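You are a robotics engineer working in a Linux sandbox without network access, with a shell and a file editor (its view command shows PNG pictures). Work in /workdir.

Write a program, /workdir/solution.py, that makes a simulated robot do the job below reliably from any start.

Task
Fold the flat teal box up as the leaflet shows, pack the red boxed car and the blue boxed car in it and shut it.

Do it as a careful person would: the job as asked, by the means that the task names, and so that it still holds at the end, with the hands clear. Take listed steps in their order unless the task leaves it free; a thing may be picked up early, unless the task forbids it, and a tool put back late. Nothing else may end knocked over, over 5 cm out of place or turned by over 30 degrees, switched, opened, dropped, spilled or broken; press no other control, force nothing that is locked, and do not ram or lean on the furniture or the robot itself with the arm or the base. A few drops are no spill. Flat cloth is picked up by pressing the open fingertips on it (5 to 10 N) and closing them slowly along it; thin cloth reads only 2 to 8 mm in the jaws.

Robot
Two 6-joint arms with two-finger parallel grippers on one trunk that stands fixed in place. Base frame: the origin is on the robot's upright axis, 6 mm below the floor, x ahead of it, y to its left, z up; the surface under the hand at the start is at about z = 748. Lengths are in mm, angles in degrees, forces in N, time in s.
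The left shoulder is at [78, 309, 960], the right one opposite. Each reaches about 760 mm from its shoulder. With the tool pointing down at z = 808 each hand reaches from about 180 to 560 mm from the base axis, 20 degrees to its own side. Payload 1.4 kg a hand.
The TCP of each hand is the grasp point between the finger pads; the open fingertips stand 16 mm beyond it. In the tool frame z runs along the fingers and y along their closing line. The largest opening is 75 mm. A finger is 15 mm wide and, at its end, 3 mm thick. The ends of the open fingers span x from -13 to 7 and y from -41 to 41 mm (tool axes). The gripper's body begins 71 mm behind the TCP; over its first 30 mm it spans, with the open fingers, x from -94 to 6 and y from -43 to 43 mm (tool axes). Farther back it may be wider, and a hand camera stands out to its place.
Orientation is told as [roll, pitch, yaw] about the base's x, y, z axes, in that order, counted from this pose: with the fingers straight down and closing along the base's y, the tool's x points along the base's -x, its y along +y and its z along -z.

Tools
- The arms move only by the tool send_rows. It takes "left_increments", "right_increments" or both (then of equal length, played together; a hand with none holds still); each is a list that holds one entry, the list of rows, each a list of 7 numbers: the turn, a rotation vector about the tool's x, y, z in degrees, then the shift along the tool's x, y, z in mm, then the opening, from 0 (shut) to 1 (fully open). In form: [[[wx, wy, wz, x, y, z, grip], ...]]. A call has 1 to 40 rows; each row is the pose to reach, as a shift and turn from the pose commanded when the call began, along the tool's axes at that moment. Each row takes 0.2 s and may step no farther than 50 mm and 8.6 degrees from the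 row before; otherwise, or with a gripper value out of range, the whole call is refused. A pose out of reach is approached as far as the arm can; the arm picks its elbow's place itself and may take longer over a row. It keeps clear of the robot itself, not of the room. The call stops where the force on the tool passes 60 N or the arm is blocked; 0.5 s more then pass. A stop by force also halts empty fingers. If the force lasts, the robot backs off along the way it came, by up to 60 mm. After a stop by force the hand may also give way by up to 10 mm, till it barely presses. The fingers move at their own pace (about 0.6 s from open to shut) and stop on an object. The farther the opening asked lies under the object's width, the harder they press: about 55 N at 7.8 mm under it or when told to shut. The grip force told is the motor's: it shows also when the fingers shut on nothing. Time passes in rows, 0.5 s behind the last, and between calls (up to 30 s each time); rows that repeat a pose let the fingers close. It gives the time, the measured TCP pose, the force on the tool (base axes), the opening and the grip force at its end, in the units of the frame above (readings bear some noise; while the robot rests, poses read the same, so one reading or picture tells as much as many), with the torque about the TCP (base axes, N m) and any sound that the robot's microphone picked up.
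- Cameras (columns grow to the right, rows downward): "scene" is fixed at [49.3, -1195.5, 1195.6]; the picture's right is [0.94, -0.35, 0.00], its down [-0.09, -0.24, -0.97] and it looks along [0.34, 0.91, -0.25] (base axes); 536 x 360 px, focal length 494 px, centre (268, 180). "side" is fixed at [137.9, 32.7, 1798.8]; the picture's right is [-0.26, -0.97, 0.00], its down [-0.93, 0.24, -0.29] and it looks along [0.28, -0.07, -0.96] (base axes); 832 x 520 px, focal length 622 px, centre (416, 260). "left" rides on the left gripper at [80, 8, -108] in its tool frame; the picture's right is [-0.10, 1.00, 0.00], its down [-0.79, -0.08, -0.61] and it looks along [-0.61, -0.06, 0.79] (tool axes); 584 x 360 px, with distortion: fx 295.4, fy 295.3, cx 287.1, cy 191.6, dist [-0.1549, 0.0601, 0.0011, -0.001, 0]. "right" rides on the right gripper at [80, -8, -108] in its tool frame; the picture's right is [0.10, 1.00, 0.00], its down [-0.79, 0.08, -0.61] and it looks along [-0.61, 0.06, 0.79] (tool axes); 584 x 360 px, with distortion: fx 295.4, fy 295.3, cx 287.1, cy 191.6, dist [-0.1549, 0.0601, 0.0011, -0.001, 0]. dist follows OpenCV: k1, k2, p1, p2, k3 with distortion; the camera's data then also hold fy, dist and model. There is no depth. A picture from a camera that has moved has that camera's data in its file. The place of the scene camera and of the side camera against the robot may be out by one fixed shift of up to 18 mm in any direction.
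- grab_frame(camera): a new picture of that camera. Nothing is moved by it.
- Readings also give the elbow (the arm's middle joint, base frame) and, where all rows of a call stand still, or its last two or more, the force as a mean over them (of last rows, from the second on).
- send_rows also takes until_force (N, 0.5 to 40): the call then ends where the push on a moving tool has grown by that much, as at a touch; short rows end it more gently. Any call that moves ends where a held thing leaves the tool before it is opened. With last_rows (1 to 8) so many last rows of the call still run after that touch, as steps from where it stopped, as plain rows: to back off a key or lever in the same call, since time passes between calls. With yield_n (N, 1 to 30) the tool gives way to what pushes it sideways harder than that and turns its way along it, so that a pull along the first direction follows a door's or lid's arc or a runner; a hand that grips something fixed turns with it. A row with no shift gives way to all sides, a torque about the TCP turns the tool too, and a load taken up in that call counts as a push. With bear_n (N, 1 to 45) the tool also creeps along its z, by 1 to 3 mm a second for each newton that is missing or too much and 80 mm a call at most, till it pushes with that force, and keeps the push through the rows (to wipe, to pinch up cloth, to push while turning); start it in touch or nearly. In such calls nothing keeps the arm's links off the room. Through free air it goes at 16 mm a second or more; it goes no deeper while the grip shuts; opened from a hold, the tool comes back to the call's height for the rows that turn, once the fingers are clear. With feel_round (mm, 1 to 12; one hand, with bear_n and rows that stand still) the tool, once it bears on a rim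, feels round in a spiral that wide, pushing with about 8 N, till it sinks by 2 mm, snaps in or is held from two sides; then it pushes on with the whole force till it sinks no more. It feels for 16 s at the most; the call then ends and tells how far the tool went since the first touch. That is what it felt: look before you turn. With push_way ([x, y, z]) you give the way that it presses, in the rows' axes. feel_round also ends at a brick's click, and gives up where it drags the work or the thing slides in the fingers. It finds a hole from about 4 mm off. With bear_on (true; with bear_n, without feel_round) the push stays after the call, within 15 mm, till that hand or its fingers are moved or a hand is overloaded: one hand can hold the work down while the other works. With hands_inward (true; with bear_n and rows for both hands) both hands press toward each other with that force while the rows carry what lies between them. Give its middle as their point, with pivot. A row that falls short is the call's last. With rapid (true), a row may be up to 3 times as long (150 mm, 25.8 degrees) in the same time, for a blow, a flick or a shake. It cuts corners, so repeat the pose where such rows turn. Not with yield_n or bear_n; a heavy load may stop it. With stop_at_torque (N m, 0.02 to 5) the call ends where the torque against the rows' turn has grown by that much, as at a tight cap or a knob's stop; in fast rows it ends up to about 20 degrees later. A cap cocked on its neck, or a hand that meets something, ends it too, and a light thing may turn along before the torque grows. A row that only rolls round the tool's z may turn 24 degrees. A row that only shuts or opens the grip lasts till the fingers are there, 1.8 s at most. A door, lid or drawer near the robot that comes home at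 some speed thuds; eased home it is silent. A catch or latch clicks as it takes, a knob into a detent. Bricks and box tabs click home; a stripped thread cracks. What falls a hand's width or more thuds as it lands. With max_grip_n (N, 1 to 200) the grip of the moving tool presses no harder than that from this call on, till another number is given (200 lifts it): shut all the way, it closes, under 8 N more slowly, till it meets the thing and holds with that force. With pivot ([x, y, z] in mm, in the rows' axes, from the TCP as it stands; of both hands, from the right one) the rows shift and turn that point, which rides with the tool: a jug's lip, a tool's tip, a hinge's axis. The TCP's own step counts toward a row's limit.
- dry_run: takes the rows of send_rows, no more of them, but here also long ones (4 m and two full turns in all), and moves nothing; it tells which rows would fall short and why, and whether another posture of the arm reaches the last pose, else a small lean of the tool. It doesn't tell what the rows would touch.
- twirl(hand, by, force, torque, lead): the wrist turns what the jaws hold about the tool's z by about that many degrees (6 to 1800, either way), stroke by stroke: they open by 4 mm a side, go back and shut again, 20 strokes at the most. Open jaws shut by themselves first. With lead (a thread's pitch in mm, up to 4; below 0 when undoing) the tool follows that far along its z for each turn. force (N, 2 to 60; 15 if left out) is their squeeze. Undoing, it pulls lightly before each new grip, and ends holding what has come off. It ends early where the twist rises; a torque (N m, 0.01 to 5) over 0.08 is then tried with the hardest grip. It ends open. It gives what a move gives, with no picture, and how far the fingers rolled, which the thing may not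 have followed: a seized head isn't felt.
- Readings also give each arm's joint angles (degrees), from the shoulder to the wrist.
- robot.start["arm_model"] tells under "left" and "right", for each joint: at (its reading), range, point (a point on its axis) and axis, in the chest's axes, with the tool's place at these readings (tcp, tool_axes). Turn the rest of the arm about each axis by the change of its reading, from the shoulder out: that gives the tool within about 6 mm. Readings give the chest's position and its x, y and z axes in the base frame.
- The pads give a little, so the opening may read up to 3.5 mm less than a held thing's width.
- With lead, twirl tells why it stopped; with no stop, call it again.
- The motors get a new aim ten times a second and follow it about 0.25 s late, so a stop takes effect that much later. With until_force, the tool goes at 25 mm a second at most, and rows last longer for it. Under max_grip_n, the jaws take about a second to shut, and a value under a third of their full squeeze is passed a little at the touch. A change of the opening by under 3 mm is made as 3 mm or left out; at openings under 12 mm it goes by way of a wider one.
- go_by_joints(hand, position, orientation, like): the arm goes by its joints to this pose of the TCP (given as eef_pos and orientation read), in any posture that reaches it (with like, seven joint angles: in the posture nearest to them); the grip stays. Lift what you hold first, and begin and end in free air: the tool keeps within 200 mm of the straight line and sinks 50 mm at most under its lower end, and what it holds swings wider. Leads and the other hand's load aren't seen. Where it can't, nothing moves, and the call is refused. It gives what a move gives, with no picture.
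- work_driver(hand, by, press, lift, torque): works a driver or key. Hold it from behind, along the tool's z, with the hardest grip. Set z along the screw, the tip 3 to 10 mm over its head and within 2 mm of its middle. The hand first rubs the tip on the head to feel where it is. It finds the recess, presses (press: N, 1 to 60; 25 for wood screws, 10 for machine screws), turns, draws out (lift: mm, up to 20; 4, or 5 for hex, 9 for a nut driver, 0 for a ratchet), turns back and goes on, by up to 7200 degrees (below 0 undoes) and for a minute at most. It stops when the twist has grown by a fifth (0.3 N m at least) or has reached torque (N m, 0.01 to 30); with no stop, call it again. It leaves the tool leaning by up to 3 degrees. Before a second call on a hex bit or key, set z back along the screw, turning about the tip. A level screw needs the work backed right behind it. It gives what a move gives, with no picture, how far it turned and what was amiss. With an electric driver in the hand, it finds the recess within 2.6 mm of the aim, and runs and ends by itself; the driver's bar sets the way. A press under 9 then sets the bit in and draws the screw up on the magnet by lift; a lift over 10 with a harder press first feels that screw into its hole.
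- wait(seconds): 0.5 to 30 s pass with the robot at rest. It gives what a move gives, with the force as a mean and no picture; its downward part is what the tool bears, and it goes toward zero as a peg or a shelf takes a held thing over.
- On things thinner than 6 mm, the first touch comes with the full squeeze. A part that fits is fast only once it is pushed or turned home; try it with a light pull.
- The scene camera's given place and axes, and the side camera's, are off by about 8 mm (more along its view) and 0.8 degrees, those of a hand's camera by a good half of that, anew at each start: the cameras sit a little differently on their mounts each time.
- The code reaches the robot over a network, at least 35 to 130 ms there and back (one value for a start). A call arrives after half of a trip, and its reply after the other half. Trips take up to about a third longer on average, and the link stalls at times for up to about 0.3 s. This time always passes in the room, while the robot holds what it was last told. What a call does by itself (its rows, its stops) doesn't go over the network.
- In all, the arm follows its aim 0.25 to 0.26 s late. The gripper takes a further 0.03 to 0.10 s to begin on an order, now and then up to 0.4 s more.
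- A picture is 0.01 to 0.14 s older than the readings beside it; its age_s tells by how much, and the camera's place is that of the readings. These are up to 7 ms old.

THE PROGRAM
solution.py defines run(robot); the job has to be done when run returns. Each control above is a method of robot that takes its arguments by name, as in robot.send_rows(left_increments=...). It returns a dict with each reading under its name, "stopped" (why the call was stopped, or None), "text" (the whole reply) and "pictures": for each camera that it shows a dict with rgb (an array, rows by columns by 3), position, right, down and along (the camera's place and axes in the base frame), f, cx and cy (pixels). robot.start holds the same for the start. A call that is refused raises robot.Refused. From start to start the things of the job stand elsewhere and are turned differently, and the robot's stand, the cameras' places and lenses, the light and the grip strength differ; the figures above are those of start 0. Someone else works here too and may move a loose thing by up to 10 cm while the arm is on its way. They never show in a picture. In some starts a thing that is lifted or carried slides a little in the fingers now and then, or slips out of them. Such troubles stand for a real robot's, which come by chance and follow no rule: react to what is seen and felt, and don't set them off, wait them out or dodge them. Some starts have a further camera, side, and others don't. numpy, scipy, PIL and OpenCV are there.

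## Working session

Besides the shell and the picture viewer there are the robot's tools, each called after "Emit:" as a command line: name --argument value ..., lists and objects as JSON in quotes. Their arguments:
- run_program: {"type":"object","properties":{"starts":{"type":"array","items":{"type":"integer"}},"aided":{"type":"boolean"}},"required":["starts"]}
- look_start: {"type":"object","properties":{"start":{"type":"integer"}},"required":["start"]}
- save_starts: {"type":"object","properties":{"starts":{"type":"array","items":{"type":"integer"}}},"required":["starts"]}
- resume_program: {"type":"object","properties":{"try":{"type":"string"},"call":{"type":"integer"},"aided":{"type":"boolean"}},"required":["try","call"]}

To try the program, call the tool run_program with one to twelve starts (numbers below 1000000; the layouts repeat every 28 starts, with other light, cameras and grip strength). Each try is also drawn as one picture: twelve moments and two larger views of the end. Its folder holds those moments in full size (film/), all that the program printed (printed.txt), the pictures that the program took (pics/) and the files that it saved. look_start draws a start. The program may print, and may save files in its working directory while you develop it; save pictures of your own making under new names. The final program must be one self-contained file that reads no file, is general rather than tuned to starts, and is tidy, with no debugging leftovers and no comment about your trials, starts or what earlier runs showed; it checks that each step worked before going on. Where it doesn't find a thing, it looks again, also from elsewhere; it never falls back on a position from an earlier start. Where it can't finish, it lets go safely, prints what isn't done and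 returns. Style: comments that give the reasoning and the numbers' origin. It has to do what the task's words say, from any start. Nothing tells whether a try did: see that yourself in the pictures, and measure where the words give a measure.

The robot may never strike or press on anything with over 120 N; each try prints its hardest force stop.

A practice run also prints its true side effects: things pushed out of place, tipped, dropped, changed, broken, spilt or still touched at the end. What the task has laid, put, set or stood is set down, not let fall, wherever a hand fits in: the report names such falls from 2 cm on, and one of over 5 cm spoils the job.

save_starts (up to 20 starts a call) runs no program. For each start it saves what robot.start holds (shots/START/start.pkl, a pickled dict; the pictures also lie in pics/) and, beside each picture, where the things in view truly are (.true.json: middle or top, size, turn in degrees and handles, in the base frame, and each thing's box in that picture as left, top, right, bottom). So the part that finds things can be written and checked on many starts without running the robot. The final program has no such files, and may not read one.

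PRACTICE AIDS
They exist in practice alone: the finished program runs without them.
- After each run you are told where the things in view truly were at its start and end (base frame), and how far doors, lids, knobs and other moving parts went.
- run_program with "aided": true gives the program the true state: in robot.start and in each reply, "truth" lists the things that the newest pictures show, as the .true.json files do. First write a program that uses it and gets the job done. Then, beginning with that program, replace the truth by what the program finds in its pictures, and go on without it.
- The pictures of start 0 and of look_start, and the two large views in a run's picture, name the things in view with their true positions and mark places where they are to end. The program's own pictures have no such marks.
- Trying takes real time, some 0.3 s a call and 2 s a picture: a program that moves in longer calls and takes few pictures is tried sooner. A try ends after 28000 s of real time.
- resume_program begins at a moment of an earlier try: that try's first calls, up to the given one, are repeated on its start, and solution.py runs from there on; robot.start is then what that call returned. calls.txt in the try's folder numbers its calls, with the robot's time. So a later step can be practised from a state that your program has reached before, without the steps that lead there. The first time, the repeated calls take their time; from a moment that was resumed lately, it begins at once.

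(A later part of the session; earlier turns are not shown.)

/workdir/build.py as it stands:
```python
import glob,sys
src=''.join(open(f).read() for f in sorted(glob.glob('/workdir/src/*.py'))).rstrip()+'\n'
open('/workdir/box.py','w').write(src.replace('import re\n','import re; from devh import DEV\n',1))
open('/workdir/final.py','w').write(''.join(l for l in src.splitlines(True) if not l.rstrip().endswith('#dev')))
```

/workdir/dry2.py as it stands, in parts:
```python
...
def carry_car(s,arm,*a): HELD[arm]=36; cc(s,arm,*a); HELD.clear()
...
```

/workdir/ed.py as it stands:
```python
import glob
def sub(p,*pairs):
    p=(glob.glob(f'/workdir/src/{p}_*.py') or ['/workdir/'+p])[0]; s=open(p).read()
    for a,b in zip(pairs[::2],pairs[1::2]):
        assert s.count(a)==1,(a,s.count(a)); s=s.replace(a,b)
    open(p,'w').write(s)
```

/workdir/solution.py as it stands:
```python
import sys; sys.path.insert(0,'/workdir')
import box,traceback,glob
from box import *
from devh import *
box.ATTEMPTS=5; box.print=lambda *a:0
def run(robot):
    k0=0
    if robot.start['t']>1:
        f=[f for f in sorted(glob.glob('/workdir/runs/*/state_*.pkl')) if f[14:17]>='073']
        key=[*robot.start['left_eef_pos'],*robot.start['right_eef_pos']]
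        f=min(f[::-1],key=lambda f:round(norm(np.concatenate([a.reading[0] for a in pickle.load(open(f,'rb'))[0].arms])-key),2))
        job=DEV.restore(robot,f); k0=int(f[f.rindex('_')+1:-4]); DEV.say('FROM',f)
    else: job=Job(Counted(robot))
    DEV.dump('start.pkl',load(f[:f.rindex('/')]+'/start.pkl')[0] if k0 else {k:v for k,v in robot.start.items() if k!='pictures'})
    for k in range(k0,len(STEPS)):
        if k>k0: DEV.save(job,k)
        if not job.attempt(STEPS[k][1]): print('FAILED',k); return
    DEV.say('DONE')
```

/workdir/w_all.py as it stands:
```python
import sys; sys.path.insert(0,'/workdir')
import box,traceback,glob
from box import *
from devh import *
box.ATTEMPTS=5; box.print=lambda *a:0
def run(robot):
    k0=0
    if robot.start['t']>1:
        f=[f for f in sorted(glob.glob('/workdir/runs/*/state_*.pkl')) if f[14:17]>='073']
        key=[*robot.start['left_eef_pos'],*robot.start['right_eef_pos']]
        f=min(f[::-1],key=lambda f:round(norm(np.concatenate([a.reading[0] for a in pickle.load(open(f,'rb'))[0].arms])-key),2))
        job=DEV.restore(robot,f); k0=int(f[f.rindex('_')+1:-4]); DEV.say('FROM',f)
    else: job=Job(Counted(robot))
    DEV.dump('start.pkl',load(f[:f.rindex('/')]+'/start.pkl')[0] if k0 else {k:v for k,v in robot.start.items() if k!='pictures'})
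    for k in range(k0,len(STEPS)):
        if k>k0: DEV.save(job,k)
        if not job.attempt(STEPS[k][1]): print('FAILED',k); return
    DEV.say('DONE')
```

```bash
cd /workdir && cat > e1.py <<'EOF'
from ed import sub
sub('h','''        self.carry_car(arm, colour, [(middle, 11, camera), (goal.origin, 11, camera)], pitch)
''','''        self.carry_car(arm, colour, [((start + middle) / 2, 11, (first + camera) / 2),
                                     (middle, 11, camera), (goal.origin, 11, camera)], pitch)
''')
EOF
python e1.py && python build.py && python dry2.py && cmp solution.py w_all.py
```

```text
6 lay_out:1865 put_aside:1345 carry_car:1311 r 12/30 tip[-187. -232.   19.] shelf-1
6 fold_front:1901 roll_inner_wall:1658 l 1/2 tip[-56.  25.  23.] hands-2
6 fold_front:1901 roll_inner_wall:1664 l 1/2 tip[-57.  25.  21.] hands-2
6 fold_front:1901 roll_inner_wall:1666 l 2/12 tip[-65.  25.  21.] hands-2
6 fold_front:1902 lock_tabs:1682 r 2/6 tip[-77. -55.  43.] box right wall-0
6 fold_front:1902 lock_tabs:1684 r 0/7 tip[-77. -55.  43.] box right wall-0
6 fold_front:1902 lock_tabs:1693 r 0/12 tip[-77. -55.  43.] box right wall-0
6 fold_front:1902 lock_tabs:1700 r 2/15 tip[-77. -35.  43.] box right wall-5
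6 fold_front:1902 lock_tabs:1702 r 0/15 tip[-77. -35.  43.] box right wall-5
6 fold_front:1902 lock_tabs:1699 r 3/4 tip[-77. -35.  57.] box right wall-5
6 shut:1833 lower_lid:1790 stand_lid_up:1775 r 6/7 tip[95. -0. 79.] box flap-7
6 shut:1833 lower_lid:1790 stand_lid_up:1780 r 0/8 tip[89. -0. 77.] box left wing-6
6 shut:1833 lower_lid:1793 shove:328 r 0/1 tip[52. -0. 48.] box lid-9
6 shut:1833 lower_lid:1797 r 0/1 tip[47. -0. 51.] box flap-9
rows,calls,pictures [2066, 289, 44] time 586.6
```

Emit:
run_program --starts '[314,319,320,321,324,325,326,328,329,330,331,332]' --aided true

```text
start 314: the program ran to its end; ended at 922 s after 535 calls; force stops 0; side effects: none; picture: runs/112_start314/film.png
truly, at the start (base frame, mm): flat teal box middle [438.0, -33.0, 737.0], turned -83.0 degrees; boxed car middle [379.0, 178.0, 750.0], turned -63.0 degrees; flat teal box inside top [440.0, -33.0, 738.0], turned -83.0 degrees; boxed car middle [303.0, -311.0, 751.0], turned -69.0 degrees; flat teal box right front ear middle [358.0, -142.0, 737.0], turned to -0.0 degrees (shut 90.0, open 0.0); block battery middle [338.0, 425.0, 745.0], turned -97.0 degrees; knurled top nut middle [337.0, 501.0, 746.0], turned 173.0 degrees; battery cover middle [329.0, 346.0, 747.0], turned -97.0 degrees; square mast middle [473.0, 370.0, 815.0], turned -97.0 degrees; flat teal box right side middle [450.0, -131.0, 737.0], turned to 0.0 degrees (shut 90.0, open 0.0); flat teal box inner wall middle [299.0, -50.0, 737.0], turned to 0.0 degrees (shut 90.0, open 0.0); white lamp pod middle [344.0, 591.0, 747.0], turned -97.0 degrees; flat teal box wall top middle [323.0, -47.0, 737.0], turned to -0.0 degrees (shut 90.0, open 0.0); flat teal box front wall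 middle [348.0, -44.0, 737.0], turned to -0.0 degrees (shut 90.0, open 0.0); crank pulley middle [293.0, -415.0, 744.0], turned -97.0 degrees; intake manifold middle [402.0, -427.0, 746.0], turned -97.0 degrees
truly, at the end (base frame, mm): flat teal box middle [333.0, 32.0, 737.0], turned -155.0 degrees; boxed car middle [363.0, 44.0, 753.0], turned -64.0 degrees; flat teal box inside top [333.0, 30.0, 738.0], turned -155.0 degrees; boxed car middle [306.0, 14.0, 753.0], turned 115.0 degrees; battery cover middle [329.0, 346.0, 747.0], turned -97.0 degrees; square mast middle [473.0, 370.0, 815.0], turned -97.0 degrees; flat teal box wall top middle [305.0, 92.0, 780.0], turned to 82.8 degrees (shut 90.0, open 0.0); flat teal box left front ear middle [350.0, 113.0, 758.0], turned to 89.5 degrees (shut 90.0, open 0.0); flat teal box front wall middle [303.0, 95.0, 758.0], turned to 89.4 degrees (shut 90.0, open 0.0); crank pulley middle [293.0, -415.0, 744.0], turned -97.0 degrees; flat teal box inner wall middle [306.0, 88.0, 759.0], turned to 96.2 degrees (shut 90.0, open 0.0); flat teal box lid flap middle [308.0, 84.0, 758.0], turned to 84.9 degrees (shut 90.0, open 0.0); block battery middle [338.0, 425.0, 745.0], turned -97.0 degrees; intake manifold middle [402.0, -427.0, 746.0], turned -97.0 degrees; flat teal box right front ear middle [260.0, 71.0, 758.0], turned to 89.5 degrees (shut 90.0, open 0.0); flat teal box left side middle [402.0, 64.0, 758.0], turned to 89.6 degrees (shut 90.0, open 0.0)
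truly, parts that move: flat teal box right front ear turns from 90 (shut) to 0 (open) degrees: -0 at the start, -0 to 146.2 on the way, 89.5 at the end; flat teal box right side turns from 90 (shut) to 0 (open) degrees: 0 at the start, 0 to 130.6 on the way, 89.6 at the end; flat teal box inner wall turns from 90 (shut) to 0 (open) degrees: 0 at the start, 0 to 122 on the way, 96.2 at the end; flat teal box wall top turns from 90 (shut) to 0 (open) degrees: -0 at the start, -0 to 95.1 on the way, 82.8 at the end; flat teal box front wall turns from 90 (shut) to 0 (open) degrees: -0 at the start, -0 to 90.7 on the way, 89.4 at the end; flat teal box left front ear turns from 90 (shut) to 0 (open) degrees: -0 at the start, -69.4 to 153.1 on the way, 89.5 at the end; flat teal box left side turns from 90 (shut) to 0 (open) degrees: 0 at the start, 0 to 158.6 on the way, 89.6 at the end; flat teal box left back ear turns from 90 (shut) to 0 (open) degrees: 0 at the start, -69.3 to 170.9 on the way, 90.2 at the end

start 319: the program ran to its end; ended at 906 s after 503 calls; force stops 0; side effects: boxed car broken; picture: runs/112_start319/film.png
truly, at the start (base frame, mm): flat teal box middle [431.0, 50.0, 746.0], turned -77.0 degrees; boxed car middle [522.0, 270.0, 759.0], turned 51.0 degrees; flat teal box inside top [433.0, 51.0, 748.0], turned -77.0 degrees; boxed car middle [559.0, -209.0, 760.0], turned 80.0 degrees; square mast middle [425.0, 480.0, 824.0], turned -85.0 degrees; block battery middle [282.0, 507.0, 755.0], turned -85.0 degrees; knurled top nut middle [266.0, 581.0, 756.0], turned -175.0 degrees; battery cover middle [289.0, 428.0, 757.0], turned -85.0 degrees; carburetor middle [409.0, -405.0, 758.0], turned -85.0 degrees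; white lamp pod middle [254.0, 670.0, 757.0], turned -85.0 degrees; start tree base middle [405.0, 649.0, 764.0], turned -85.0 degrees; crank pulley middle [406.0, -325.0, 753.0], turned -85.0 degrees; finned valve cover middle [518.0, -395.0, 754.0], turned -85.0 degrees; start tree leaflet middle [603.0, 666.0, 878.0], turned -85.0 degrees; intake manifold middle [516.0, -315.0, 757.0], turned -85.0 degrees; flat teal box right front ear middle [362.0, -66.0, 746.0], turned to -0.0 degrees (shut 90.0, open 0.0)
truly, at the end (base frame, mm): flat teal box middle [334.0, 31.0, 746.0], turned -156.0 degrees; boxed car middle [364.0, 38.0, 762.0], turned -66.0 degrees; flat teal box inside top [335.0, 29.0, 748.0], turned -156.0 degrees; boxed car middle [314.0, 15.0, 762.0], turned -66.0 degrees; crank pulley middle [406.0, -325.0, 753.0], turned -85.0 degrees; flat teal box wall top middle [308.0, 91.0, 790.0], turned to 82.3 degrees (shut 90.0, open 0.0); flat teal box left front ear middle [353.0, 111.0, 768.0], turned to 89.5 degrees (shut 90.0, open 0.0); flat teal box front wall middle [307.0, 94.0, 768.0], turned to 89.4 degrees (shut 90.0, open 0.0); battery cover middle [289.0, 428.0, 757.0], turned -85.0 degrees; flat teal box inner wall middle [310.0, 88.0, 769.0], turned to 96.6 degrees (shut 90.0, open 0.0); carburetor middle [409.0, -405.0, 758.0], turned -85.0 degrees; flat teal box lid flap middle [311.0, 83.0, 766.0], turned to 83.9 degrees (shut 90.0, open 0.0); flat teal box right front ear middle [263.0, 71.0, 768.0], turned to 89.5 degrees (shut 90.0, open 0.0); square mast middle [425.0, 480.0, 824.0], turned -85.0 degrees; flat teal box right back ear middle [313.0, -51.0, 768.0], turned to 89.6 degrees (shut 90.0, open 0.0); intake manifold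 middle [516.0, -315.0, 757.0], turned -85.0 degrees
truly, parts that move: flat teal box right front ear turns from 90 (shut) to 0 (open) degrees: -0 at the start, -3.7 to 147.8 on the way, 89.5 at the end; flat teal box left front ear turns from 90 (shut) to 0 (open) degrees: -0 at the start, -71.6 to 150.3 on the way, 89.5 at the end; flat teal box left side turns from 90 (shut) to 0 (open) degrees: 0 at the start, 0 to 158.9 on the way, 89.7 at the end; flat teal box left back ear turns from 90 (shut) to 0 (open) degrees: 0 at the start, -71.6 to 172 on the way, 89.6 at the end; flat teal box front wall turns from 90 (shut) to 0 (open) degrees: -0 at the start, -0 to 90.7 on the way, 89.4 at the end; flat teal box wall top turns from 90 (shut) to 0 (open) degrees: -0 at the start, -0 to 85.4 on the way, 82.3 at the end; flat teal box inner wall turns from 90 (shut) to 0 (open) degrees: 0 at the start, 0 to 118.9 on the way, 96.6 at the end; flat teal box back wall turns from 90 (shut) to 0 (open) degrees: -0 at the start, -1.4 to 90.6 on the way, 87.3 at the end

start 320: the program ran to its end; ended at 955 s after 606 calls; force stops 0; side effects: none; picture: runs/112_start320/film.png
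truly, at the start (base frame, mm): flat teal box middle [339.0, -14.0, 735.0], turned -123.0 degrees; boxed car middle [435.0, 141.0, 747.0], turned 158.0 degrees; flat teal box inside top [340.0, -15.0, 737.0], turned -123.0 degrees; boxed car middle [397.0, -258.0, 747.0], turned -84.0 degrees; square mast middle [398.0, 371.0, 815.0], turned -92.0 degrees; start tree base middle [400.0, 541.0, 753.0], turned -92.0 degrees; knurled top nut middle [253.0, 492.0, 745.0], turned 178.0 degrees; white lamp pod middle [253.0, 582.0, 746.0], turned -92.0 degrees; block battery middle [260.0, 417.0, 744.0], turned -92.0 degrees; flat teal box right side middle [286.0, -97.0, 735.0], turned to 0.0 degrees (shut 90.0, open 0.0); flat teal box right back ear middle [362.0, -145.0, 735.0], turned to 0.0 degrees (shut 90.0, open 0.0); flat teal box back wall middle [415.0, -63.0, 735.0], turned to -0.0 degrees (shut 90.0, open 0.0); battery cover middle [256.0, 337.0, 746.0], turned -92.0 degrees; flat teal box right front ear middle [208.0, -47.0, 735.0], turned to -0.0 degrees (shut 90.0, open 0.0); start tree leaflet middle [599.0, 533.0, 866.0], turned -92.0 degrees; flat teal box right lid wing middle [442.0, -185.0, 735.0], turned to 0.0 degrees (shut 90.0, open 0.0)
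truly, at the end (base frame, mm): flat teal box middle [329.0, 32.0, 735.0], turned -155.0 degrees; boxed car middle [359.0, 41.0, 750.0], turned 115.0 degrees; flat teal box inside top [330.0, 31.0, 737.0], turned -155.0 degrees; boxed car middle [306.0, 11.0, 754.0], turned -65.0 degrees; square mast middle [398.0, 371.0, 815.0], turned -92.0 degrees; battery cover middle [256.0, 337.0, 746.0], turned -92.0 degrees; flat teal box wall top middle [301.0, 92.0, 779.0], turned to 83.3 degrees (shut 90.0, open 0.0); flat teal box left front ear middle [346.0, 113.0, 757.0], turned to 89.5 degrees (shut 90.0, open 0.0); flat teal box front wall middle [300.0, 95.0, 757.0], turned to 89.4 degrees (shut 90.0, open 0.0); flat teal box inner wall middle [303.0, 89.0, 758.0], turned to 95.7 degrees (shut 90.0, open 0.0); block battery middle [260.0, 417.0, 744.0], turned -92.0 degrees; flat teal box lid flap middle [305.0, 85.0, 755.0], turned to 84.1 degrees (shut 90.0, open 0.0); crank pulley middle [275.0, -425.0, 742.0], turned -92.0 degrees; intake manifold middle [385.0, -429.0, 746.0], turned -92.0 degrees; flat teal box right front ear middle [256.0, 71.0, 757.0], turned to 89.5 degrees (shut 90.0, open 0.0); flat teal box left side middle [399.0, 65.0, 757.0], turned to 89.7 degrees (shut 90.0, open 0.0)
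truly, parts that move: flat teal box right side turns from 90 (shut) to 0 (open) degrees: 0 at the start, 0 to 135.1 on the way, 89.7 at the end; flat teal box right back ear turns from 90 (shut) to 0 (open) degrees: 0 at the start, -2.1 to 172 on the way, 89.6 at the end; flat teal box back wall turns from 90 (shut) to 0 (open) degrees: -0 at the start, -1.2 to 90.6 on the way, 87.3 at the end; flat teal box right front ear turns from 90 (shut) to 0 (open) degrees: -0 at the start, -1.5 to 146.8 on the way, 89.5 at the end; flat teal box right lid wing turns from 90 (shut) to 0 (open) degrees: 0 at the start, 0 to 172 on the way, 89.6 at the end; flat teal box left front ear turns from 90 (shut) to 0 (open) degrees: -0 at the start, -45 to 151.8 on the way, 89.5 at the end; flat teal box left side turns from 90 (shut) to 0 (open) degrees: 0 at the start, 0 to 151.4 on the way, 89.7 at the end; flat teal box inner wall turns from 90 (shut) to 0 (open) degrees: 0 at the start, 0 to 120 on the way, 95.7 at the end

start 321: the program ran to its end; ended at 915 s after 557 calls; force stops 0; side effects: none; picture: runs/112_start321/film.png
truly, at the start (base frame, mm): flat teal box middle [307.0, -11.0, 739.0], turned -65.0 degrees; boxed car middle [397.0, 241.0, 752.0], turned 119.0 degrees; flat teal box inside top [308.0, -10.0, 740.0], turned -65.0 degrees; boxed car middle [343.0, -238.0, 752.0], turned 57.0 degrees; flat teal box left back ear middle [346.0, 116.0, 739.0], turned to 0.0 degrees (shut 90.0, open 0.0); flat teal box left lid wing middle [431.0, 145.0, 739.0], turned to 0.0 degrees (shut 90.0, open 0.0); flat teal box left side middle [265.0, 78.0, 739.0], turned to 0.0 degrees (shut 90.0, open 0.0); flat teal box right front ear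 middle [265.0, -139.0, 739.0], turned to -0.0 degrees (shut 90.0, open 0.0); square mast middle [399.0, 408.0, 817.0], turned -92.0 degrees; flat teal box back wall middle [389.0, 28.0, 739.0], turned to -0.0 degrees (shut 90.0, open 0.0); flat teal box lid middle [466.0, 65.0, 739.0], turned to -0.0 degrees (shut 90.0, open 0.0); flat teal box right side middle [349.0, -100.0, 739.0], turned to 0.0 degrees (shut 90.0, open 0.0); battery cover middle [258.0, 373.0, 750.0], turned -92.0 degrees; flat teal box front wall middle [225.0, -50.0, 739.0], turned to -0.0 degrees (shut 90.0, open 0.0); flat teal box wall top middle [202.0, -61.0, 739.0], turned to -0.0 degrees (shut 90.0, open 0.0); flat teal box lid flap middle [539.0, 100.0, 739.0], turned to 0.0 degrees (shut 90.0, open 0.0)
truly, at the end (base frame, mm): flat teal box middle [334.0, 37.0, 739.0], turned -154.0 degrees; boxed car middle [364.0, 44.0, 755.0], turned 116.0 degrees; flat teal box inside top [335.0, 35.0, 740.0], turned -154.0 degrees; boxed car middle [308.0, 20.0, 755.0], turned 115.0 degrees; square mast middle [399.0, 408.0, 817.0], turned -92.0 degrees; battery cover middle [258.0, 373.0, 750.0], turned -92.0 degrees; flat teal box wall top middle [306.0, 96.0, 782.0], turned to 81.2 degrees (shut 90.0, open 0.0); crank pulley middle [277.0, -388.0, 745.0], turned -92.0 degrees; flat teal box left front ear middle [350.0, 118.0, 761.0], turned to 89.5 degrees (shut 90.0, open 0.0); intake manifold middle [387.0, -393.0, 749.0], turned -92.0 degrees; flat teal box front wall middle [304.0, 99.0, 761.0], turned to 89.4 degrees (shut 90.0, open 0.0); flat teal box inner wall middle [307.0, 93.0, 762.0], turned to 97.7 degrees (shut 90.0, open 0.0); flat teal box lid flap middle [309.0, 89.0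, 764.0], turned to 86.1 degrees (shut 90.0, open 0.0); flat teal box right front ear middle [261.0, 75.0, 761.0], turned to 89.5 degrees (shut 90.0, open 0.0); block battery middle [261.0, 453.0, 748.0], turned -92.0 degrees; flat teal box left side middle [403.0, 70.0, 761.0], turned to 89.2 degrees (shut 90.0, open 0.0)
truly, parts that move: flat teal box left back ear turns from 90 (shut) to 0 (open) degrees: 0 at the start, -38.9 to 172 on the way, 89.6 at the end; flat teal box left lid wing turns from 90 (shut) to 0 (open) degrees: 0 at the start, 0 to 172 on the way, 90.3 at the end; flat teal box left side turns from 90 (shut) to 0 (open) degrees: 0 at the start, 0 to 149.8 on the way, 89.2 at the end; flat teal box right front ear turns from 90 (shut) to 0 (open) degrees: -0 at the start, -1.9 to 152.1 on the way, 89.5 at the end; flat teal box back wall turns from 90 (shut) to 0 (open) degrees: -0 at the start, -0.7 to 90.6 on the way, 87.1 at the end; flat teal box lid turns from 90 (shut) to 0 (open) degrees: -0 at the start, -0 to 93.4 on the way, 93.4 at the end; flat teal box right side turns from 90 (shut) to 0 (open) degrees: 0 at the start, 0 to 135.3 on the way, 89.2 at the end; flat teal box front wall turns from 90 (shut) to 0 (open) degrees: -0 at the start, -0 to 90.7 on the way, 89.4 at the end

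start 324: the program ran to its end; ended at 818 s after 443 calls; force stops 0; side effects: none; picture: runs/112_start324/film.png
truly, at the start (base frame, mm): flat teal box middle [316.0, -48.0, 736.0], turned -104.0 degrees; boxed car middle [474.0, 129.0, 747.0], turned -169.0 degrees; flat teal box inside top [318.0, -48.0, 737.0], turned -104.0 degrees; boxed car middle [332.0, -304.0, 747.0], turned 126.0 degrees; square mast middle [415.0, 353.0, 821.0], turned -94.0 degrees; start tree base middle [421.0, 523.0, 755.0], turned -94.0 degrees; knurled top nut middle [273.0, 477.0, 746.0], turned 176.0 degrees; block battery middle [278.0, 402.0, 745.0], turned -94.0 degrees; white lamp pod middle [275.0, 568.0, 746.0], turned -94.0 degrees; battery cover middle [273.0, 322.0, 747.0], turned -94.0 degrees; start tree leaflet middle [620.0, 510.0, 867.0], turned -94.0 degrees; flat teal box right side middle [293.0, -143.0, 736.0], turned to 0.0 degrees (shut 90.0, open 0.0); flat teal box right front ear middle [203.0, -121.0, 736.0], turned to -0.0 degrees (shut 90.0, open 0.0); flat teal box right back ear middle [380.0, -164.0, 736.0], turned to 0.0 degrees (shut 90.0, open 0.0); flat teal box front wall middle [228.0, -27.0, 736.0], turned to -0.0 degrees (shut 90.0, open 0.0); flat teal box back wall middle [404.0, -69.0, 736.0], turned to -0.0 degrees (shut 90.0, open 0.0)
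truly, at the end (base frame, mm): flat teal box middle [335.0, 37.0, 736.0], turned -156.0 degrees; boxed car middle [365.0, 49.0, 750.0], turned 114.0 degrees; flat teal box inside top [336.0, 36.0, 737.0], turned -156.0 degrees; boxed car middle [305.0, 25.0, 750.0], turned -65.0 degrees; square mast middle [415.0, 353.0, 821.0], turned -94.0 degrees; battery cover middle [273.0, 322.0, 747.0], turned -94.0 degrees; flat teal box wall top middle [309.0, 98.0, 779.0], turned to 83.0 degrees (shut 90.0, open 0.0); flat teal box left front ear middle [354.0, 117.0, 758.0], turned to 89.5 degrees (shut 90.0, open 0.0); block battery middle [278.0, 402.0, 745.0], turned -94.0 degrees; flat teal box front wall middle [307.0, 101.0, 758.0], turned to 89.4 degrees (shut 90.0, open 0.0); flat teal box inner wall middle [310.0, 94.0, 759.0], turned to 96.0 degrees (shut 90.0, open 0.0); flat teal box lid flap middle [312.0, 90.0, 756.0], turned to 84.4 degrees (shut 90.0, open 0.0); flat teal box right front ear middle [263.0, 78.0, 758.0], turned to 89.5 degrees (shut 90.0, open 0.0); crank pulley middle [273.0, -439.0, 743.0], turned -94.0 degrees; intake manifold middle [383.0, -447.0, 746.0], turned -94.0 degrees; flat teal box left side middle [405.0, 68.0, 758.0], turned to 89.7 degrees (shut 90.0, open 0.0)
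truly, parts that move: flat teal box right side turns from 90 (shut) to 0 (open) degrees: 0 at the start, 0 to 133.8 on the way, 89.7 at the end; flat teal box right front ear turns from 90 (shut) to 0 (open) degrees: -0 at the start, -0.1 to 147.4 on the way, 89.5 at the end; flat teal box right back ear turns from 90 (shut) to 0 (open) degrees: 0 at the start, -0.7 to 172 on the way, 89.4 at the end; flat teal box front wall turns from 90 (shut) to 0 (open) degrees: -0 at the start, -0 to 90.7 on the way, 89.4 at the end; flat teal box back wall turns from 90 (shut) to 0 (open) degrees: -0 at the start, -1.6 to 90.6 on the way, 87.2 at the end; flat teal box right lid wing turns from 90 (shut) to 0 (open) degrees: 0 at the start, 0 to 171.6 on the way, 90.3 at the end; flat teal box left front ear turns from 90 (shut) to 0 (open) degrees: -0 at the start, -38.5 to 152.1 on the way, 89.5 at the end; flat teal box left side turns from 90 (shut) to 0 (open) degrees: 0 at the start, 0 to 149.6 on the way, 89.7 at the end

start 325: the program ran to its end; ended at 841 s after 493 calls; force stops 0; side effects: none; picture: runs/112_start325/film.png
truly, at the start (base frame, mm): flat teal box middle [339.0, -50.0, 749.0], turned -84.0 degrees; boxed car middle [398.0, 164.0, 761.0], turned 133.0 degrees; flat teal box inside top [341.0, -50.0, 750.0], turned -84.0 degrees; boxed car middle [265.0, -247.0, 761.0], turned 58.0 degrees; square mast middle [323.0, 385.0, 830.0], turned -85.0 degrees; block battery middle [180.0, 414.0, 758.0], turned -85.0 degrees; start tree base middle [304.0, 554.0, 767.0], turned -85.0 degrees; battery cover middle [186.0, 334.0, 760.0], turned -85.0 degrees; flat teal box right side middle [349.0, -148.0, 749.0], turned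 to 0.0 degrees (shut 90.0, open 0.0); flat teal box right front ear middle [256.0, -157.0, 749.0], turned to -0.0 degrees (shut 90.0, open 0.0); start tree leaflet middle [502.0, 570.0, 880.0], turned -85.0 degrees; flat teal box right back ear middle [438.0, -138.0, 749.0], turned to 0.0 degrees (shut 90.0, open 0.0); crank pulley middle [296.0, -420.0, 755.0], turned -85.0 degrees; intake manifold middle [406.0, -411.0, 759.0], turned -85.0 degrees; flat teal box front wall middle [249.0, -59.0, 749.0], turned to -0.0 degrees (shut 90.0, open 0.0); flat teal box wall top middle [224.0, -62.0, 749.0], turned to -0.0 degrees (shut 90.0, open 0.0)
truly, at the end (base frame, mm): flat teal box middle [330.0, 36.0, 749.0], turned -154.0 degrees; boxed car middle [360.0, 47.0, 764.0], turned 116.0 degrees; flat teal box inside top [331.0, 35.0, 750.0], turned -154.0 degrees; boxed car middle [305.0, 21.0, 764.0], turned 116.0 degrees; square mast middle [323.0, 385.0, 830.0], turned -85.0 degrees; flat teal box wall top middle [301.0, 95.0, 792.0], turned to 80.4 degrees (shut 90.0, open 0.0); flat teal box left front ear middle [346.0, 117.0, 771.0], turned to 89.5 degrees (shut 90.0, open 0.0); battery cover middle [186.0, 334.0, 760.0], turned -85.0 degrees; flat teal box front wall middle [299.0, 98.0, 770.0], turned to 89.4 degrees (shut 90.0, open 0.0); flat teal box lid flap middle [304.0, 88.0, 776.0], turned to 87.0 degrees (shut 90.0, open 0.0); flat teal box inner wall middle [302.0, 92.0, 772.0], turned to 98.5 degrees (shut 90.0, open 0.0); crank pulley middle [296.0, -420.0, 755.0], turned -85.0 degrees; intake manifold middle [406.0, -411.0, 759.0], turned -85.0 degrees; flat teal box right front ear middle [256.0, 73.0, 771.0], turned to 89.5 degrees (shut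 90.0, open 0.0); flat teal box left lid wing middle [397.0, 64.0, 776.0], turned to 88.9 degrees (shut 90.0, open 0.0); flat teal box left side middle [399.0, 70.0, 770.0], turned to 89.0 degrees (shut 90.0, open 0.0)
truly, parts that move: flat teal box right side turns from 90 (shut) to 0 (open) degrees: 0 at the start, 0 to 136.9 on the way, 89 at the end; flat teal box right front ear turns from 90 (shut) to 0 (open) degrees: -0 at the start, -4.3 to 147.1 on the way, 89.5 at the end; flat teal box right back ear turns from 90 (shut) to 0 (open) degrees: 0 at the start, -4.3 to 172 on the way, 89.4 at the end; flat teal box front wall turns from 90 (shut) to 0 (open) degrees: -0 at the start, -0 to 90.7 on the way, 89.4 at the end; flat teal box wall top turns from 90 (shut) to 0 (open) degrees: -0 at the start, -0 to 83 on the way, 80.4 at the end; flat teal box left side turns from 90 (shut) to 0 (open) degrees: 0 at the start, 0 to 153.5 on the way, 89 at the end; flat teal box left back ear turns from 90 (shut) to 0 (open) degrees: 0 at the start, -51.8 to 172 on the way, 89.4 at the end; flat teal box left front ear turns from 90 (shut) to 0 (open) degrees: -0 at the start, -51.9 to 150.9 on the way, 89.5 at the end

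start 326: the program ran to its end; ended at 1018 s after 587 calls; force stops 1, the hardest at 60 N; side effects: none; picture: runs/112_start326/film.png
truly, at the start (base frame, mm): flat teal box middle [418.0, 56.0, 733.0], turned -90.0 degrees; boxed car middle [300.0, 221.0, 746.0], turned 164.0 degrees; flat teal box inside top [420.0, 56.0, 735.0], turned -90.0 degrees; boxed car middle [359.0, -219.0, 747.0], turned 114.0 degrees; flat teal box left front ear middle [326.0, 155.0, 733.0], turned to -0.0 degrees (shut 90.0, open 0.0); flat teal box right front ear middle [325.0, -41.0, 733.0], turned to -0.0 degrees (shut 90.0, open 0.0); flat teal box wall top middle [302.0, 57.0, 733.0], turned to -0.0 degrees (shut 90.0, open 0.0); flat teal box front wall middle [327.0, 57.0, 733.0], turned to -0.0 degrees (shut 90.0, open 0.0); flat teal box inner wall middle [278.0, 57.0, 733.0], turned to 0.0 degrees (shut 90.0, open 0.0); flat teal box left side middle [419.0, 154.0, 733.0], turned to 0.0 degrees (shut 90.0, open 0.0); flat teal box right side middle [418.0, -42.0, 733.0], turned to 0.0 degrees (shut 90.0, open 0.0); crank pulley middle [302.0, -292.0, 740.0], turned -97.0 degrees; flat teal box right back ear middle [508.0, -42.0, 733.0], turned to 0.0 degrees (shut 90.0, open 0.0); flat teal box left back ear middle [509.0, 154.0, 733.0], turned to 0.0 degrees (shut 90.0, open 0.0); flat teal box back wall middle [509.0, 56.0, 733.0], turned to -0.0 degrees (shut 90.0, open 0.0); intake manifold middle [411.0, -305.0, 745.0], turned -97.0 degrees
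truly, at the end (base frame, mm): flat teal box middle [334.0, 38.0, 733.0], turned -156.0 degrees; boxed car middle [362.0, 45.0, 749.0], turned 115.0 degrees; flat teal box inside top [334.0, 37.0, 735.0], turned -156.0 degrees; boxed car middle [309.0, 21.0, 749.0], turned -65.0 degrees; crank pulley middle [302.0, -292.0, 740.0], turned -97.0 degrees; carburetor middle [288.0, -371.0, 745.0], turned -97.0 degrees; intake manifold middle [411.0, -305.0, 745.0], turned -97.0 degrees; flat teal box wall top middle [306.0, 99.0, 778.0], turned to 73.7 degrees (shut 90.0, open 0.0); flat teal box left front ear middle [352.0, 119.0, 755.0], turned to 89.6 degrees (shut 90.0, open 0.0); finned valve cover middle [397.0, -384.0, 741.0], turned -97.0 degrees; flat teal box front wall middle [305.0, 102.0, 755.0], turned to 89.6 degrees (shut 90.0, open 0.0); flat teal box inner wall middle [308.0, 95.0, 757.0], turned to 105.0 degrees (shut 90.0, open 0.0); flat teal box lid flap middle [310.0, 91.0, 760.0], turned to 87.6 degrees (shut 90.0, open 0.0); flat teal box right front ear middle [261.0, 78.0, 755.0], turned to 89.6 degrees (shut 90.0, open 0.0); battery cover middle [342.0, 468.0, 745.0], turned -97.0 degrees; flat teal box left lid wing middle [400.0, 64.0, 761.0], turned to 93.4 degrees (shut 90.0, open 0.0)
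truly, parts that move: flat teal box left front ear turns from 90 (shut) to 0 (open) degrees: -0 at the start, -39.8 to 147.9 on the way, 89.6 at the end; flat teal box right front ear turns from 90 (shut) to 0 (open) degrees: -0 at the start, -0.8 to 146.8 on the way, 89.6 at the end; flat teal box wall top turns from 90 (shut) to 0 (open) degrees: -0 at the start, -0 to 84.7 on the way, 73.7 at the end; flat teal box front wall turns from 90 (shut) to 0 (open) degrees: -0 at the start, -0 to 90.7 on the way, 89.6 at the end; flat teal box inner wall turns from 90 (shut) to 0 (open) degrees: 0 at the start, 0 to 120.9 on the way, 105 at the end; flat teal box left side turns from 90 (shut) to 0 (open) degrees: 0 at the start, 0 to 149.9 on the way, 89 at the end; flat teal box right side turns from 90 (shut) to 0 (open) degrees: 0 at the start, 0 to 134.5 on the way, 89 at the end; flat teal box right back ear turns from 90 (shut) to 0 (open) degrees: 0 at the start, -1.2 to 172 on the way, 89.8 at the end

start 328: the program ran to its end; ended at 886 s after 512 calls; force stops 0; side effects: none; picture: runs/112_start328/film.png
truly, at the start (base frame, mm): flat teal box middle [401.0, -14.0, 742.0], turned -98.0 degrees; boxed car middle [461.0, 234.0, 756.0], turned 92.0 degrees; flat teal box inside top [403.0, -14.0, 744.0], turned -98.0 degrees; boxed car middle [426.0, -188.0, 756.0], turned 161.0 degrees; battery cover middle [338.0, 420.0, 754.0], turned -94.0 degrees; block battery middle [344.0, 499.0, 751.0], turned -94.0 degrees; knurled top nut middle [339.0, 575.0, 752.0], turned 176.0 degrees; square mast middle [480.0, 450.0, 826.0], turned -94.0 degrees; flat teal box right front ear middle [296.0, -99.0, 742.0], turned to -0.0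 degrees (shut 90.0, open 0.0); flat teal box right side middle [388.0, -112.0, 742.0], turned to 0.0 degrees (shut 90.0, open 0.0); flat teal box front wall middle [311.0, -2.0, 742.0], turned to -0.0 degrees (shut 90.0, open 0.0); white lamp pod middle [342.0, 665.0, 753.0], turned -94.0 degrees; flat teal box wall top middle [287.0, 2.0, 742.0], turned to -0.0 degrees (shut 90.0, open 0.0); flat teal box inner wall middle [262.0, 5.0, 742.0], turned to 0.0 degrees (shut 90.0, open 0.0); flat teal box right back ear middle [477.0, -124.0, 742.0], turned to 0.0 degrees (shut 90.0, open 0.0); crank pulley middle [334.0, -342.0, 749.0], turned -94.0 degrees
truly, at the end (base frame, mm): flat teal box middle [334.0, 37.0, 742.0], turned -156.0 degrees; boxed car middle [364.0, 48.0, 759.0], turned 115.0 degrees; flat teal box inside top [334.0, 36.0, 744.0], turned -156.0 degrees; boxed car middle [308.0, 19.0, 759.0], turned -66.0 degrees; crank pulley middle [334.0, -342.0, 749.0], turned -94.0 degrees; flat teal box wall top middle [307.0, 97.0, 786.0], turned to 82.6 degrees (shut 90.0, open 0.0); flat teal box left front ear middle [352.0, 118.0, 764.0], turned to 89.5 degrees (shut 90.0, open 0.0); battery cover middle [338.0, 420.0, 754.0], turned -94.0 degrees; flat teal box front wall middle [305.0, 100.0, 764.0], turned to 89.4 degrees (shut 90.0, open 0.0); flat teal box inner wall middle [308.0, 94.0, 765.0], turned to 96.4 degrees (shut 90.0, open 0.0); carburetor middle [324.0, -421.0, 753.0], turned -94.0 degrees; flat teal box lid flap middle [310.0, 90.0, 764.0], turned to 84.8 degrees (shut 90.0, open 0.0); intake manifold middle [444.0, -350.0, 753.0], turned -94.0 degrees; flat teal box right front ear middle [261.0, 77.0, 764.0], turned to 89.5 degrees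 (shut 90.0, open 0.0); square mast middle [480.0, 450.0, 826.0], turned -94.0 degrees; flat teal box left side middle [404.0, 69.0, 764.0], turned to 89.5 degrees (shut 90.0, open 0.0)
truly, parts that move: flat teal box right front ear turns from 90 (shut) to 0 (open) degrees: -0 at the start, -3.2 to 146.8 on the way, 89.5 at the end; flat teal box right side turns from 90 (shut) to 0 (open) degrees: 0 at the start, 0 to 136.1 on the way, 89.5 at the end; flat teal box front wall turns from 90 (shut) to 0 (open) degrees: -0 at the start, -0 to 90.7 on the way, 89.4 at the end; flat teal box wall top turns from 90 (shut) to 0 (open) degrees: -0 at the start, -0 to 84.8 on the way, 82.6 at the end; flat teal box inner wall turns from 90 (shut) to 0 (open) degrees: 0 at the start, 0 to 119.9 on the way, 96.4 at the end; flat teal box right back ear turns from 90 (shut) to 0 (open) degrees: 0 at the start, -3.2 to 172 on the way, 89.5 at the end; flat teal box left front ear turns from 90 (shut) to 0 (open) degrees: -0 at the start, -40.3 to 148.6 on the way, 89.5 at the end; flat teal box left side turns from 90 (shut) to 0 (open) degrees: 0 at the start, 0 to 150.3 on the way, 89.5 at the end

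start 329: the program ran to its end; ended at 900 s after 527 calls; force stops 0; side effects: none; picture: runs/112_start329/film.png
truly, at the start (base frame, mm): flat teal box middle [359.0, 41.0, 740.0], turned -57.0 degrees; boxed car middle [333.0, 281.0, 752.0], turned -123.0 degrees; flat teal box inside top [360.0, 42.0, 741.0], turned -57.0 degrees; boxed car middle [581.0, -139.0, 752.0], turned -36.0 degrees; carburetor middle [339.0, -409.0, 750.0], turned -89.0 degrees; finned valve cover middle [449.0, -408.0, 748.0], turned -89.0 degrees; flat teal box left back ear middle [381.0, 172.0, 740.0], turned to 0.0 degrees (shut 90.0, open 0.0); flat teal box left side middle [305.0, 123.0, 740.0], turned to 0.0 degrees (shut 90.0, open 0.0); crank pulley middle [343.0, -329.0, 746.0], turned -89.0 degrees; flat teal box left lid wing middle [461.0, 212.0, 740.0], turned to 0.0 degrees (shut 90.0, open 0.0); intake manifold middle [453.0, -328.0, 750.0], turned -89.0 degrees; flat teal box back wall middle [435.0, 90.0, 740.0], turned to -0.0 degrees (shut 90.0, open 0.0); flat teal box left front ear middle [228.0, 73.0, 740.0], turned to -0.0 degrees (shut 90.0, open 0.0); model engine leaflet middle [629.0, -537.0, 871.0], turned -89.0 degrees; flat teal box lid middle [507.0, 137.0, 740.0], turned to -0.0 degrees (shut 90.0, open 0.0); square mast middle [425.0, 471.0, 830.0], turned -89.0 degrees
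truly, at the end (base frame, mm): flat teal box middle [336.0, 33.0, 740.0], turned -156.0 degrees; boxed car middle [365.0, 39.0, 755.0], turned 114.0 degrees; flat teal box inside top [336.0, 32.0, 741.0], turned -156.0 degrees; boxed car middle [312.0, 16.0, 755.0], turned 113.0 degrees; crank pulley middle [343.0, -329.0, 746.0], turned -89.0 degrees; flat teal box wall top middle [309.0, 94.0, 783.0], turned to 83.9 degrees (shut 90.0, open 0.0); flat teal box left front ear middle [354.0, 114.0, 761.0], turned to 89.5 degrees (shut 90.0, open 0.0); carburetor middle [339.0, -409.0, 750.0], turned -89.0 degrees; intake manifold middle [453.0, -328.0, 750.0], turned -89.0 degrees; flat teal box front wall middle [307.0, 97.0, 761.0], turned to 89.3 degrees (shut 90.0, open 0.0); battery cover middle [286.0, 430.0, 752.0], turned -89.0 degrees; flat teal box inner wall middle [310.0, 90.0, 762.0], turned to 95.1 degrees (shut 90.0, open 0.0); square mast middle [425.0, 471.0, 830.0], turned -89.0 degrees; flat teal box lid flap middle [312.0, 86.0, 760.0], turned to 84.4 degrees (shut 90.0, open 0.0); flat teal box right front ear middle [264.0, 73.0, 761.0], turned to 89.5 degrees (shut 90.0, open 0.0); finned valve cover middle [449.0, -408.0, 748.0], turned -89.0 degrees
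truly, parts that move: flat teal box left back ear turns from 90 (shut) to 0 (open) degrees: 0 at the start, -73.7 to 172 on the way, 89.3 at the end; flat teal box left side turns from 90 (shut) to 0 (open) degrees: 0 at the start, 0 to 159.4 on the way, 89.9 at the end; flat teal box left lid wing turns from 90 (shut) to 0 (open) degrees: 0 at the start, 0 to 172 on the way, 90.1 at the end; flat teal box back wall turns from 90 (shut) to 0 (open) degrees: -0 at the start, -1.1 to 90.6 on the way, 87.2 at the end; flat teal box left front ear turns from 90 (shut) to 0 (open) degrees: -0 at the start, -73.7 to 151.8 on the way, 89.5 at the end; flat teal box lid turns from 90 (shut) to 0 (open) degrees: -0 at the start, -0.7 to 95.1 on the way, 95.1 at the end; flat teal box right front ear turns from 90 (shut) to 0 (open) degrees: -0 at the start, -0 to 148.9 on the way, 89.5 at the end; flat teal box front wall turns from 90 (shut) to 0 (open) degrees: -0 at the start, -1.7 to 90.7 on the way, 89.3 at the end

start 330: the program ran to its end; ended at 886 s after 493 calls; force stops 0; side effects: none; picture: runs/112_start330/film.png
truly, at the start (base frame, mm): flat teal box middle [336.0, -84.0, 751.0], turned -87.0 degrees; boxed car middle [271.0, 186.0, 763.0], turned -84.0 degrees; flat teal box inside top [338.0, -84.0, 753.0], turned -87.0 degrees; boxed car middle [258.0, -304.0, 763.0], turned 173.0 degrees; flat teal box left front ear middle [238.0, 8.0, 751.0], turned to -0.0 degrees (shut 90.0, open 0.0); flat teal box left side middle [330.0, 14.0, 751.0], turned to 0.0 degrees (shut 90.0, open 0.0); flat teal box right side middle [342.0, -182.0, 751.0], turned to 0.0 degrees (shut 90.0, open 0.0); flat teal box front wall middle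 [245.0, -90.0, 751.0], turned to -0.0 degrees (shut 90.0, open 0.0); flat teal box right front ear middle [249.0, -188.0, 751.0], turned to -0.0 degrees (shut 90.0, open 0.0); flat teal box wall top middle [220.0, -91.0, 751.0], turned to -0.0 degrees (shut 90.0, open 0.0); flat teal box inner wall middle [196.0, -93.0, 751.0], turned to 0.0 degrees (shut 90.0, open 0.0); flat teal box left back ear middle [420.0, 19.0, 751.0], turned to 0.0 degrees (shut 90.0, open 0.0); flat teal box right back ear middle [432.0, -177.0, 751.0], turned to 0.0 degrees (shut 90.0, open 0.0); flat teal box back wall middle [427.0, -79.0, 751.0], turned to -0.0 degrees (shut 90.0, open 0.0); crank pulley middle [256.0, -421.0, 759.0], turned -95.0 degrees; intake manifold middle [365.0, -431.0, 761.0], turned -95.0 degrees
truly, at the end (base frame, mm): flat teal box middle [333.0, 44.0, 751.0], turned -156.0 degrees; boxed car middle [364.0, 50.0, 766.0], turned -66.0 degrees; flat teal box inside top [334.0, 42.0, 753.0], turned -156.0 degrees; boxed car middle [304.0, 29.0, 766.0], turned -67.0 degrees; square mast middle [416.0, 368.0, 834.0], turned -95.0 degrees; battery cover middle [273.0, 340.0, 763.0], turned -95.0 degrees; flat teal box wall top middle [307.0, 104.0, 795.0], turned to 81.5 degrees (shut 90.0, open 0.0); flat teal box left front ear middle [352.0, 124.0, 773.0], turned to 89.5 degrees (shut 90.0, open 0.0); flat teal box front wall middle [305.0, 107.0, 773.0], turned to 89.4 degrees (shut 90.0, open 0.0); flat teal box inner wall middle [308.0, 101.0, 774.0], turned to 97.5 degrees (shut 90.0, open 0.0); flat teal box lid flap middle [310.0, 97.0, 777.0], turned to 86.5 degrees (shut 90.0, open 0.0); block battery middle [280.0, 420.0, 760.0], turned -95.0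 degrees; crank pulley middle [256.0, -421.0, 759.0], turned -95.0 degrees; intake manifold middle [365.0, -431.0, 761.0], turned -95.0 degrees; flat teal box left lid wing middle [400.0, 68.0, 778.0], turned to 92.3 degrees (shut 90.0, open 0.0); flat teal box left side middle [404.0, 75.0, 773.0], turned to 89.1 degrees (shut 90.0, open 0.0)
truly, parts that move: flat teal box left front ear turns from 90 (shut) to 0 (open) degrees: -0 at the start, -64.6 to 140.2 on the way, 89.5 at the end; flat teal box left side turns from 90 (shut) to 0 (open) degrees: 0 at the start, 0 to 157.6 on the way, 89.1 at the end; flat teal box right side turns from 90 (shut) to 0 (open) degrees: 0 at the start, 0 to 132.7 on the way, 89.1 at the end; flat teal box front wall turns from 90 (shut) to 0 (open) degrees: -0 at the start, -0 to 90.7 on the way, 89.4 at the end; flat teal box right front ear turns from 90 (shut) to 0 (open) degrees: -0 at the start, -0 to 145 on the way, 89.5 at the end; flat teal box wall top turns from 90 (shut) to 0 (open) degrees: -0 at the start, -0 to 85.1 on the way, 81.5 at the end; flat teal box inner wall turns from 90 (shut) to 0 (open) degrees: 0 at the start, 0 to 118.5 on the way, 97.5 at the end; flat teal box left back ear turns from 90 (shut) to 0 (open) degrees: 0 at the start, -64.5 to 172 on the way, 89.4 at the end

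start 331: the program ran to its end; ended at 848 s after 474 calls; force stops 0; side effects: none; picture: runs/112_start331/film.png
truly, at the start (base frame, mm): flat teal box middle [390.0, 33.0, 739.0], turned -60.0 degrees; boxed car middle [359.0, 291.0, 751.0], turned -158.0 degrees; flat teal box inside top [391.0, 34.0, 740.0], turned -60.0 degrees; boxed car middle [378.0, -188.0, 751.0], turned -164.0 degrees; flat teal box left side middle [341.0, 119.0, 739.0], turned to 0.0 degrees (shut 90.0, open 0.0); flat teal box left front ear middle [261.0, 72.0, 739.0], turned to -0.0 degrees (shut 90.0, open 0.0); carburetor middle [393.0, -448.0, 749.0], turned -83.0 degrees; flat teal box left back ear middle [420.0, 163.0, 739.0], turned to 0.0 degrees (shut 90.0, open 0.0); crank pulley middle [389.0, -368.0, 746.0], turned -83.0 degrees; battery cover middle [252.0, 381.0, 750.0], turned -83.0 degrees; flat teal box front wall middle [311.0, -12.0, 739.0], turned to -0.0 degrees (shut 90.0, open 0.0); square mast middle [386.0, 437.0, 821.0], turned -83.0 degrees; flat teal box wall top middle [290.0, -24.0, 739.0], turned to -0.0 degrees (shut 90.0, open 0.0); flat teal box back wall middle [469.0, 78.0, 739.0], turned to -0.0 degrees (shut 90.0, open 0.0); flat teal box left lid wing middle [502.0, 199.0, 739.0], turned to 0.0 degrees (shut 90.0, open 0.0); flat teal box inner wall middle [268.0, -36.0, 739.0], turned to 0.0 degrees (shut 90.0, open 0.0)
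truly, at the end (base frame, mm): flat teal box middle [335.0, 38.0, 739.0], turned -158.0 degrees; boxed car middle [364.0, 44.0, 754.0], turned 114.0 degrees; flat teal box inside top [336.0, 37.0, 740.0], turned -158.0 degrees; boxed car middle [309.0, 24.0, 754.0], turned -68.0 degrees; square mast middle [386.0, 437.0, 821.0], turned -83.0 degrees; battery cover middle [252.0, 381.0, 750.0], turned -83.0 degrees; flat teal box wall top middle [310.0, 100.0, 782.0], turned to 82.4 degrees (shut 90.0, open 0.0); flat teal box left front ear middle [356.0, 118.0, 761.0], turned to 89.5 degrees (shut 90.0, open 0.0); crank pulley middle [389.0, -368.0, 746.0], turned -83.0 degrees; flat teal box front wall middle [309.0, 103.0, 761.0], turned to 89.4 degrees (shut 90.0, open 0.0); flat teal box lid flap middle [313.0, 92.0, 766.0], turned to 87.0 degrees (shut 90.0, open 0.0); flat teal box inner wall middle [312.0, 96.0, 762.0], turned to 96.5 degrees (shut 90.0, open 0.0); flat teal box right front ear middle [264.0, 81.0, 761.0], turned to 89.5 degrees (shut 90.0, open 0.0); flat teal box right back ear middle [312.0, -43.0, 761.0], turned to 89.4 degrees (shut 90.0, open 0.0); block battery middle [242.0, 461.0, 748.0], turned -83.0 degrees; carburetor middle [393.0, -448.0, 749.0], turned -83.0 degrees
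truly, parts that move: flat teal box left side turns from 90 (shut) to 0 (open) degrees: 0 at the start, 0 to 146.5 on the way, 89 at the end; flat teal box left front ear turns from 90 (shut) to 0 (open) degrees: -0 at the start, -27.3 to 146.8 on the way, 89.5 at the end; flat teal box left back ear turns from 90 (shut) to 0 (open) degrees: 0 at the start, -27.3 to 172 on the way, 89.3 at the end; flat teal box front wall turns from 90 (shut) to 0 (open) degrees: -0 at the start, -0 to 90.8 on the way, 89.4 at the end; flat teal box wall top turns from 90 (shut) to 0 (open) degrees: -0 at the start, -0 to 85.8 on the way, 82.4 at the end; flat teal box back wall turns from 90 (shut) to 0 (open) degrees: -0 at the start, -1.3 to 90.6 on the way, 87 at the end; flat teal box left lid wing turns from 90 (shut) to 0 (open) degrees: 0 at the start, 0 to 172 on the way, 90.7 at the end; flat teal box inner wall turns from 90 (shut) to 0 (open) degrees: 0 at the start, 0 to 121 on the way, 96.5 at the end

start 332: the program ran to its end; ended at 874 s after 503 calls; force stops 0; side effects: none; picture: runs/112_start332/film.png
truly, at the start (base frame, mm): flat teal box middle [347.0, -73.0, 743.0], turned -107.0 degrees; boxed car middle [331.0, 243.0, 756.0], turned 18.0 degrees; flat teal box inside top [348.0, -73.0, 744.0], turned -107.0 degrees; boxed car middle [345.0, -285.0, 755.0], turned -118.0 degrees; flat teal box left front ear middle [287.0, 48.0, 743.0], turned to -0.0 degrees (shut 90.0, open 0.0); flat teal box wall top middle [236.0, -39.0, 743.0], turned to -0.0 degrees (shut 90.0, open 0.0); flat teal box front wall middle [260.0, -46.0, 743.0], turned to -0.0 degrees (shut 90.0, open 0.0); flat teal box inner wall middle [213.0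, -32.0, 743.0], turned to 0.0 degrees (shut 90.0, open 0.0); flat teal box left side middle [375.0, 21.0, 743.0], turned to 0.0 degrees (shut 90.0, open 0.0); flat teal box right side middle [318.0, -167.0, 743.0], turned to 0.0 degrees (shut 90.0, open 0.0); flat teal box right back ear middle [404.0, -193.0, 743.0], turned to 0.0 degrees (shut 90.0, open 0.0); flat teal box right front ear middle [229.0, -139.0, 743.0], turned to -0.0 degrees (shut 90.0, open 0.0); flat teal box right lid wing middle [492.0, -209.0, 743.0], turned to 0.0 degrees (shut 90.0, open 0.0); flat teal box back wall middle [433.0, -99.0, 743.0], turned to -0.0 degrees (shut 90.0, open 0.0); intake manifold middle [338.0, -435.0, 753.0], turned -95.0 degrees; flat teal box left back ear middle [461.0, -6.0, 743.0], turned to 0.0 degrees (shut 90.0, open 0.0)
truly, at the end (base frame, mm): flat teal box middle [332.0, 39.0, 743.0], turned -155.0 degrees; boxed car middle [361.0, 49.0, 758.0], turned -65.0 degrees; flat teal box inside top [332.0, 37.0, 744.0], turned -155.0 degrees; boxed car middle [305.0, 21.0, 758.0], turned -66.0 degrees; square mast middle [390.0, 364.0, 825.0], turned -95.0 degrees; battery cover middle [247.0, 336.0, 754.0], turned -95.0 degrees; flat teal box wall top middle [304.0, 99.0, 786.0], turned to 82.8 degrees (shut 90.0, open 0.0); flat teal box left front ear middle [349.0, 119.0, 765.0], turned to 89.5 degrees (shut 90.0, open 0.0); flat teal box front wall middle [303.0, 102.0, 765.0], turned to 89.4 degrees (shut 90.0, open 0.0); flat teal box inner wall middle [306.0, 95.0, 766.0], turned to 96.1 degrees (shut 90.0, open 0.0); flat teal box lid flap middle [308.0, 91.0, 762.0], turned to 84.0 degrees (shut 90.0, open 0.0); block battery middle [254.0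, 416.0, 752.0], turned -95.0 degrees; intake manifold middle [338.0, -435.0, 753.0], turned -95.0 degrees; flat teal box right front ear middle [259.0, 78.0, 765.0], turned to 89.5 degrees (shut 90.0, open 0.0); flat teal box left side middle [401.0, 70.0, 765.0], turned to 89.7 degrees (shut 90.0, open 0.0); flat teal box left lid wing middle [398.0, 63.0, 767.0], turned to 93.3 degrees (shut 90.0, open 0.0)
truly, parts that move: flat teal box left front ear turns from 90 (shut) to 0 (open) degrees: -0 at the start, -76.6 to 141.5 on the way, 89.5 at the end; flat teal box wall top turns from 90 (shut) to 0 (open) degrees: -0 at the start, -0 to 85.4 on the way, 82.8 at the end; flat teal box front wall turns from 90 (shut) to 0 (open) degrees: -0 at the start, -0 to 90.7 on the way, 89.4 at the end; flat teal box inner wall turns from 90 (shut) to 0 (open) degrees: 0 at the start, 0 to 118.5 on the way, 96.1 at the end; flat teal box left side turns from 90 (shut) to 0 (open) degrees: 0 at the start, 0 to 160.3 on the way, 89.7 at the end; flat teal box right side turns from 90 (shut) to 0 (open) degrees: 0 at the start, 0 to 134.1 on the way, 89.7 at the end; flat teal box right back ear turns from 90 (shut) to 0 (open) degrees: 0 at the start, -0.5 to 172 on the way, 89.6 at the end; flat teal box right front ear turns from 90 (shut) to 0 (open) degrees: -0 at the start, -0.1 to 142.6 on the way, 89.5 at the end
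```

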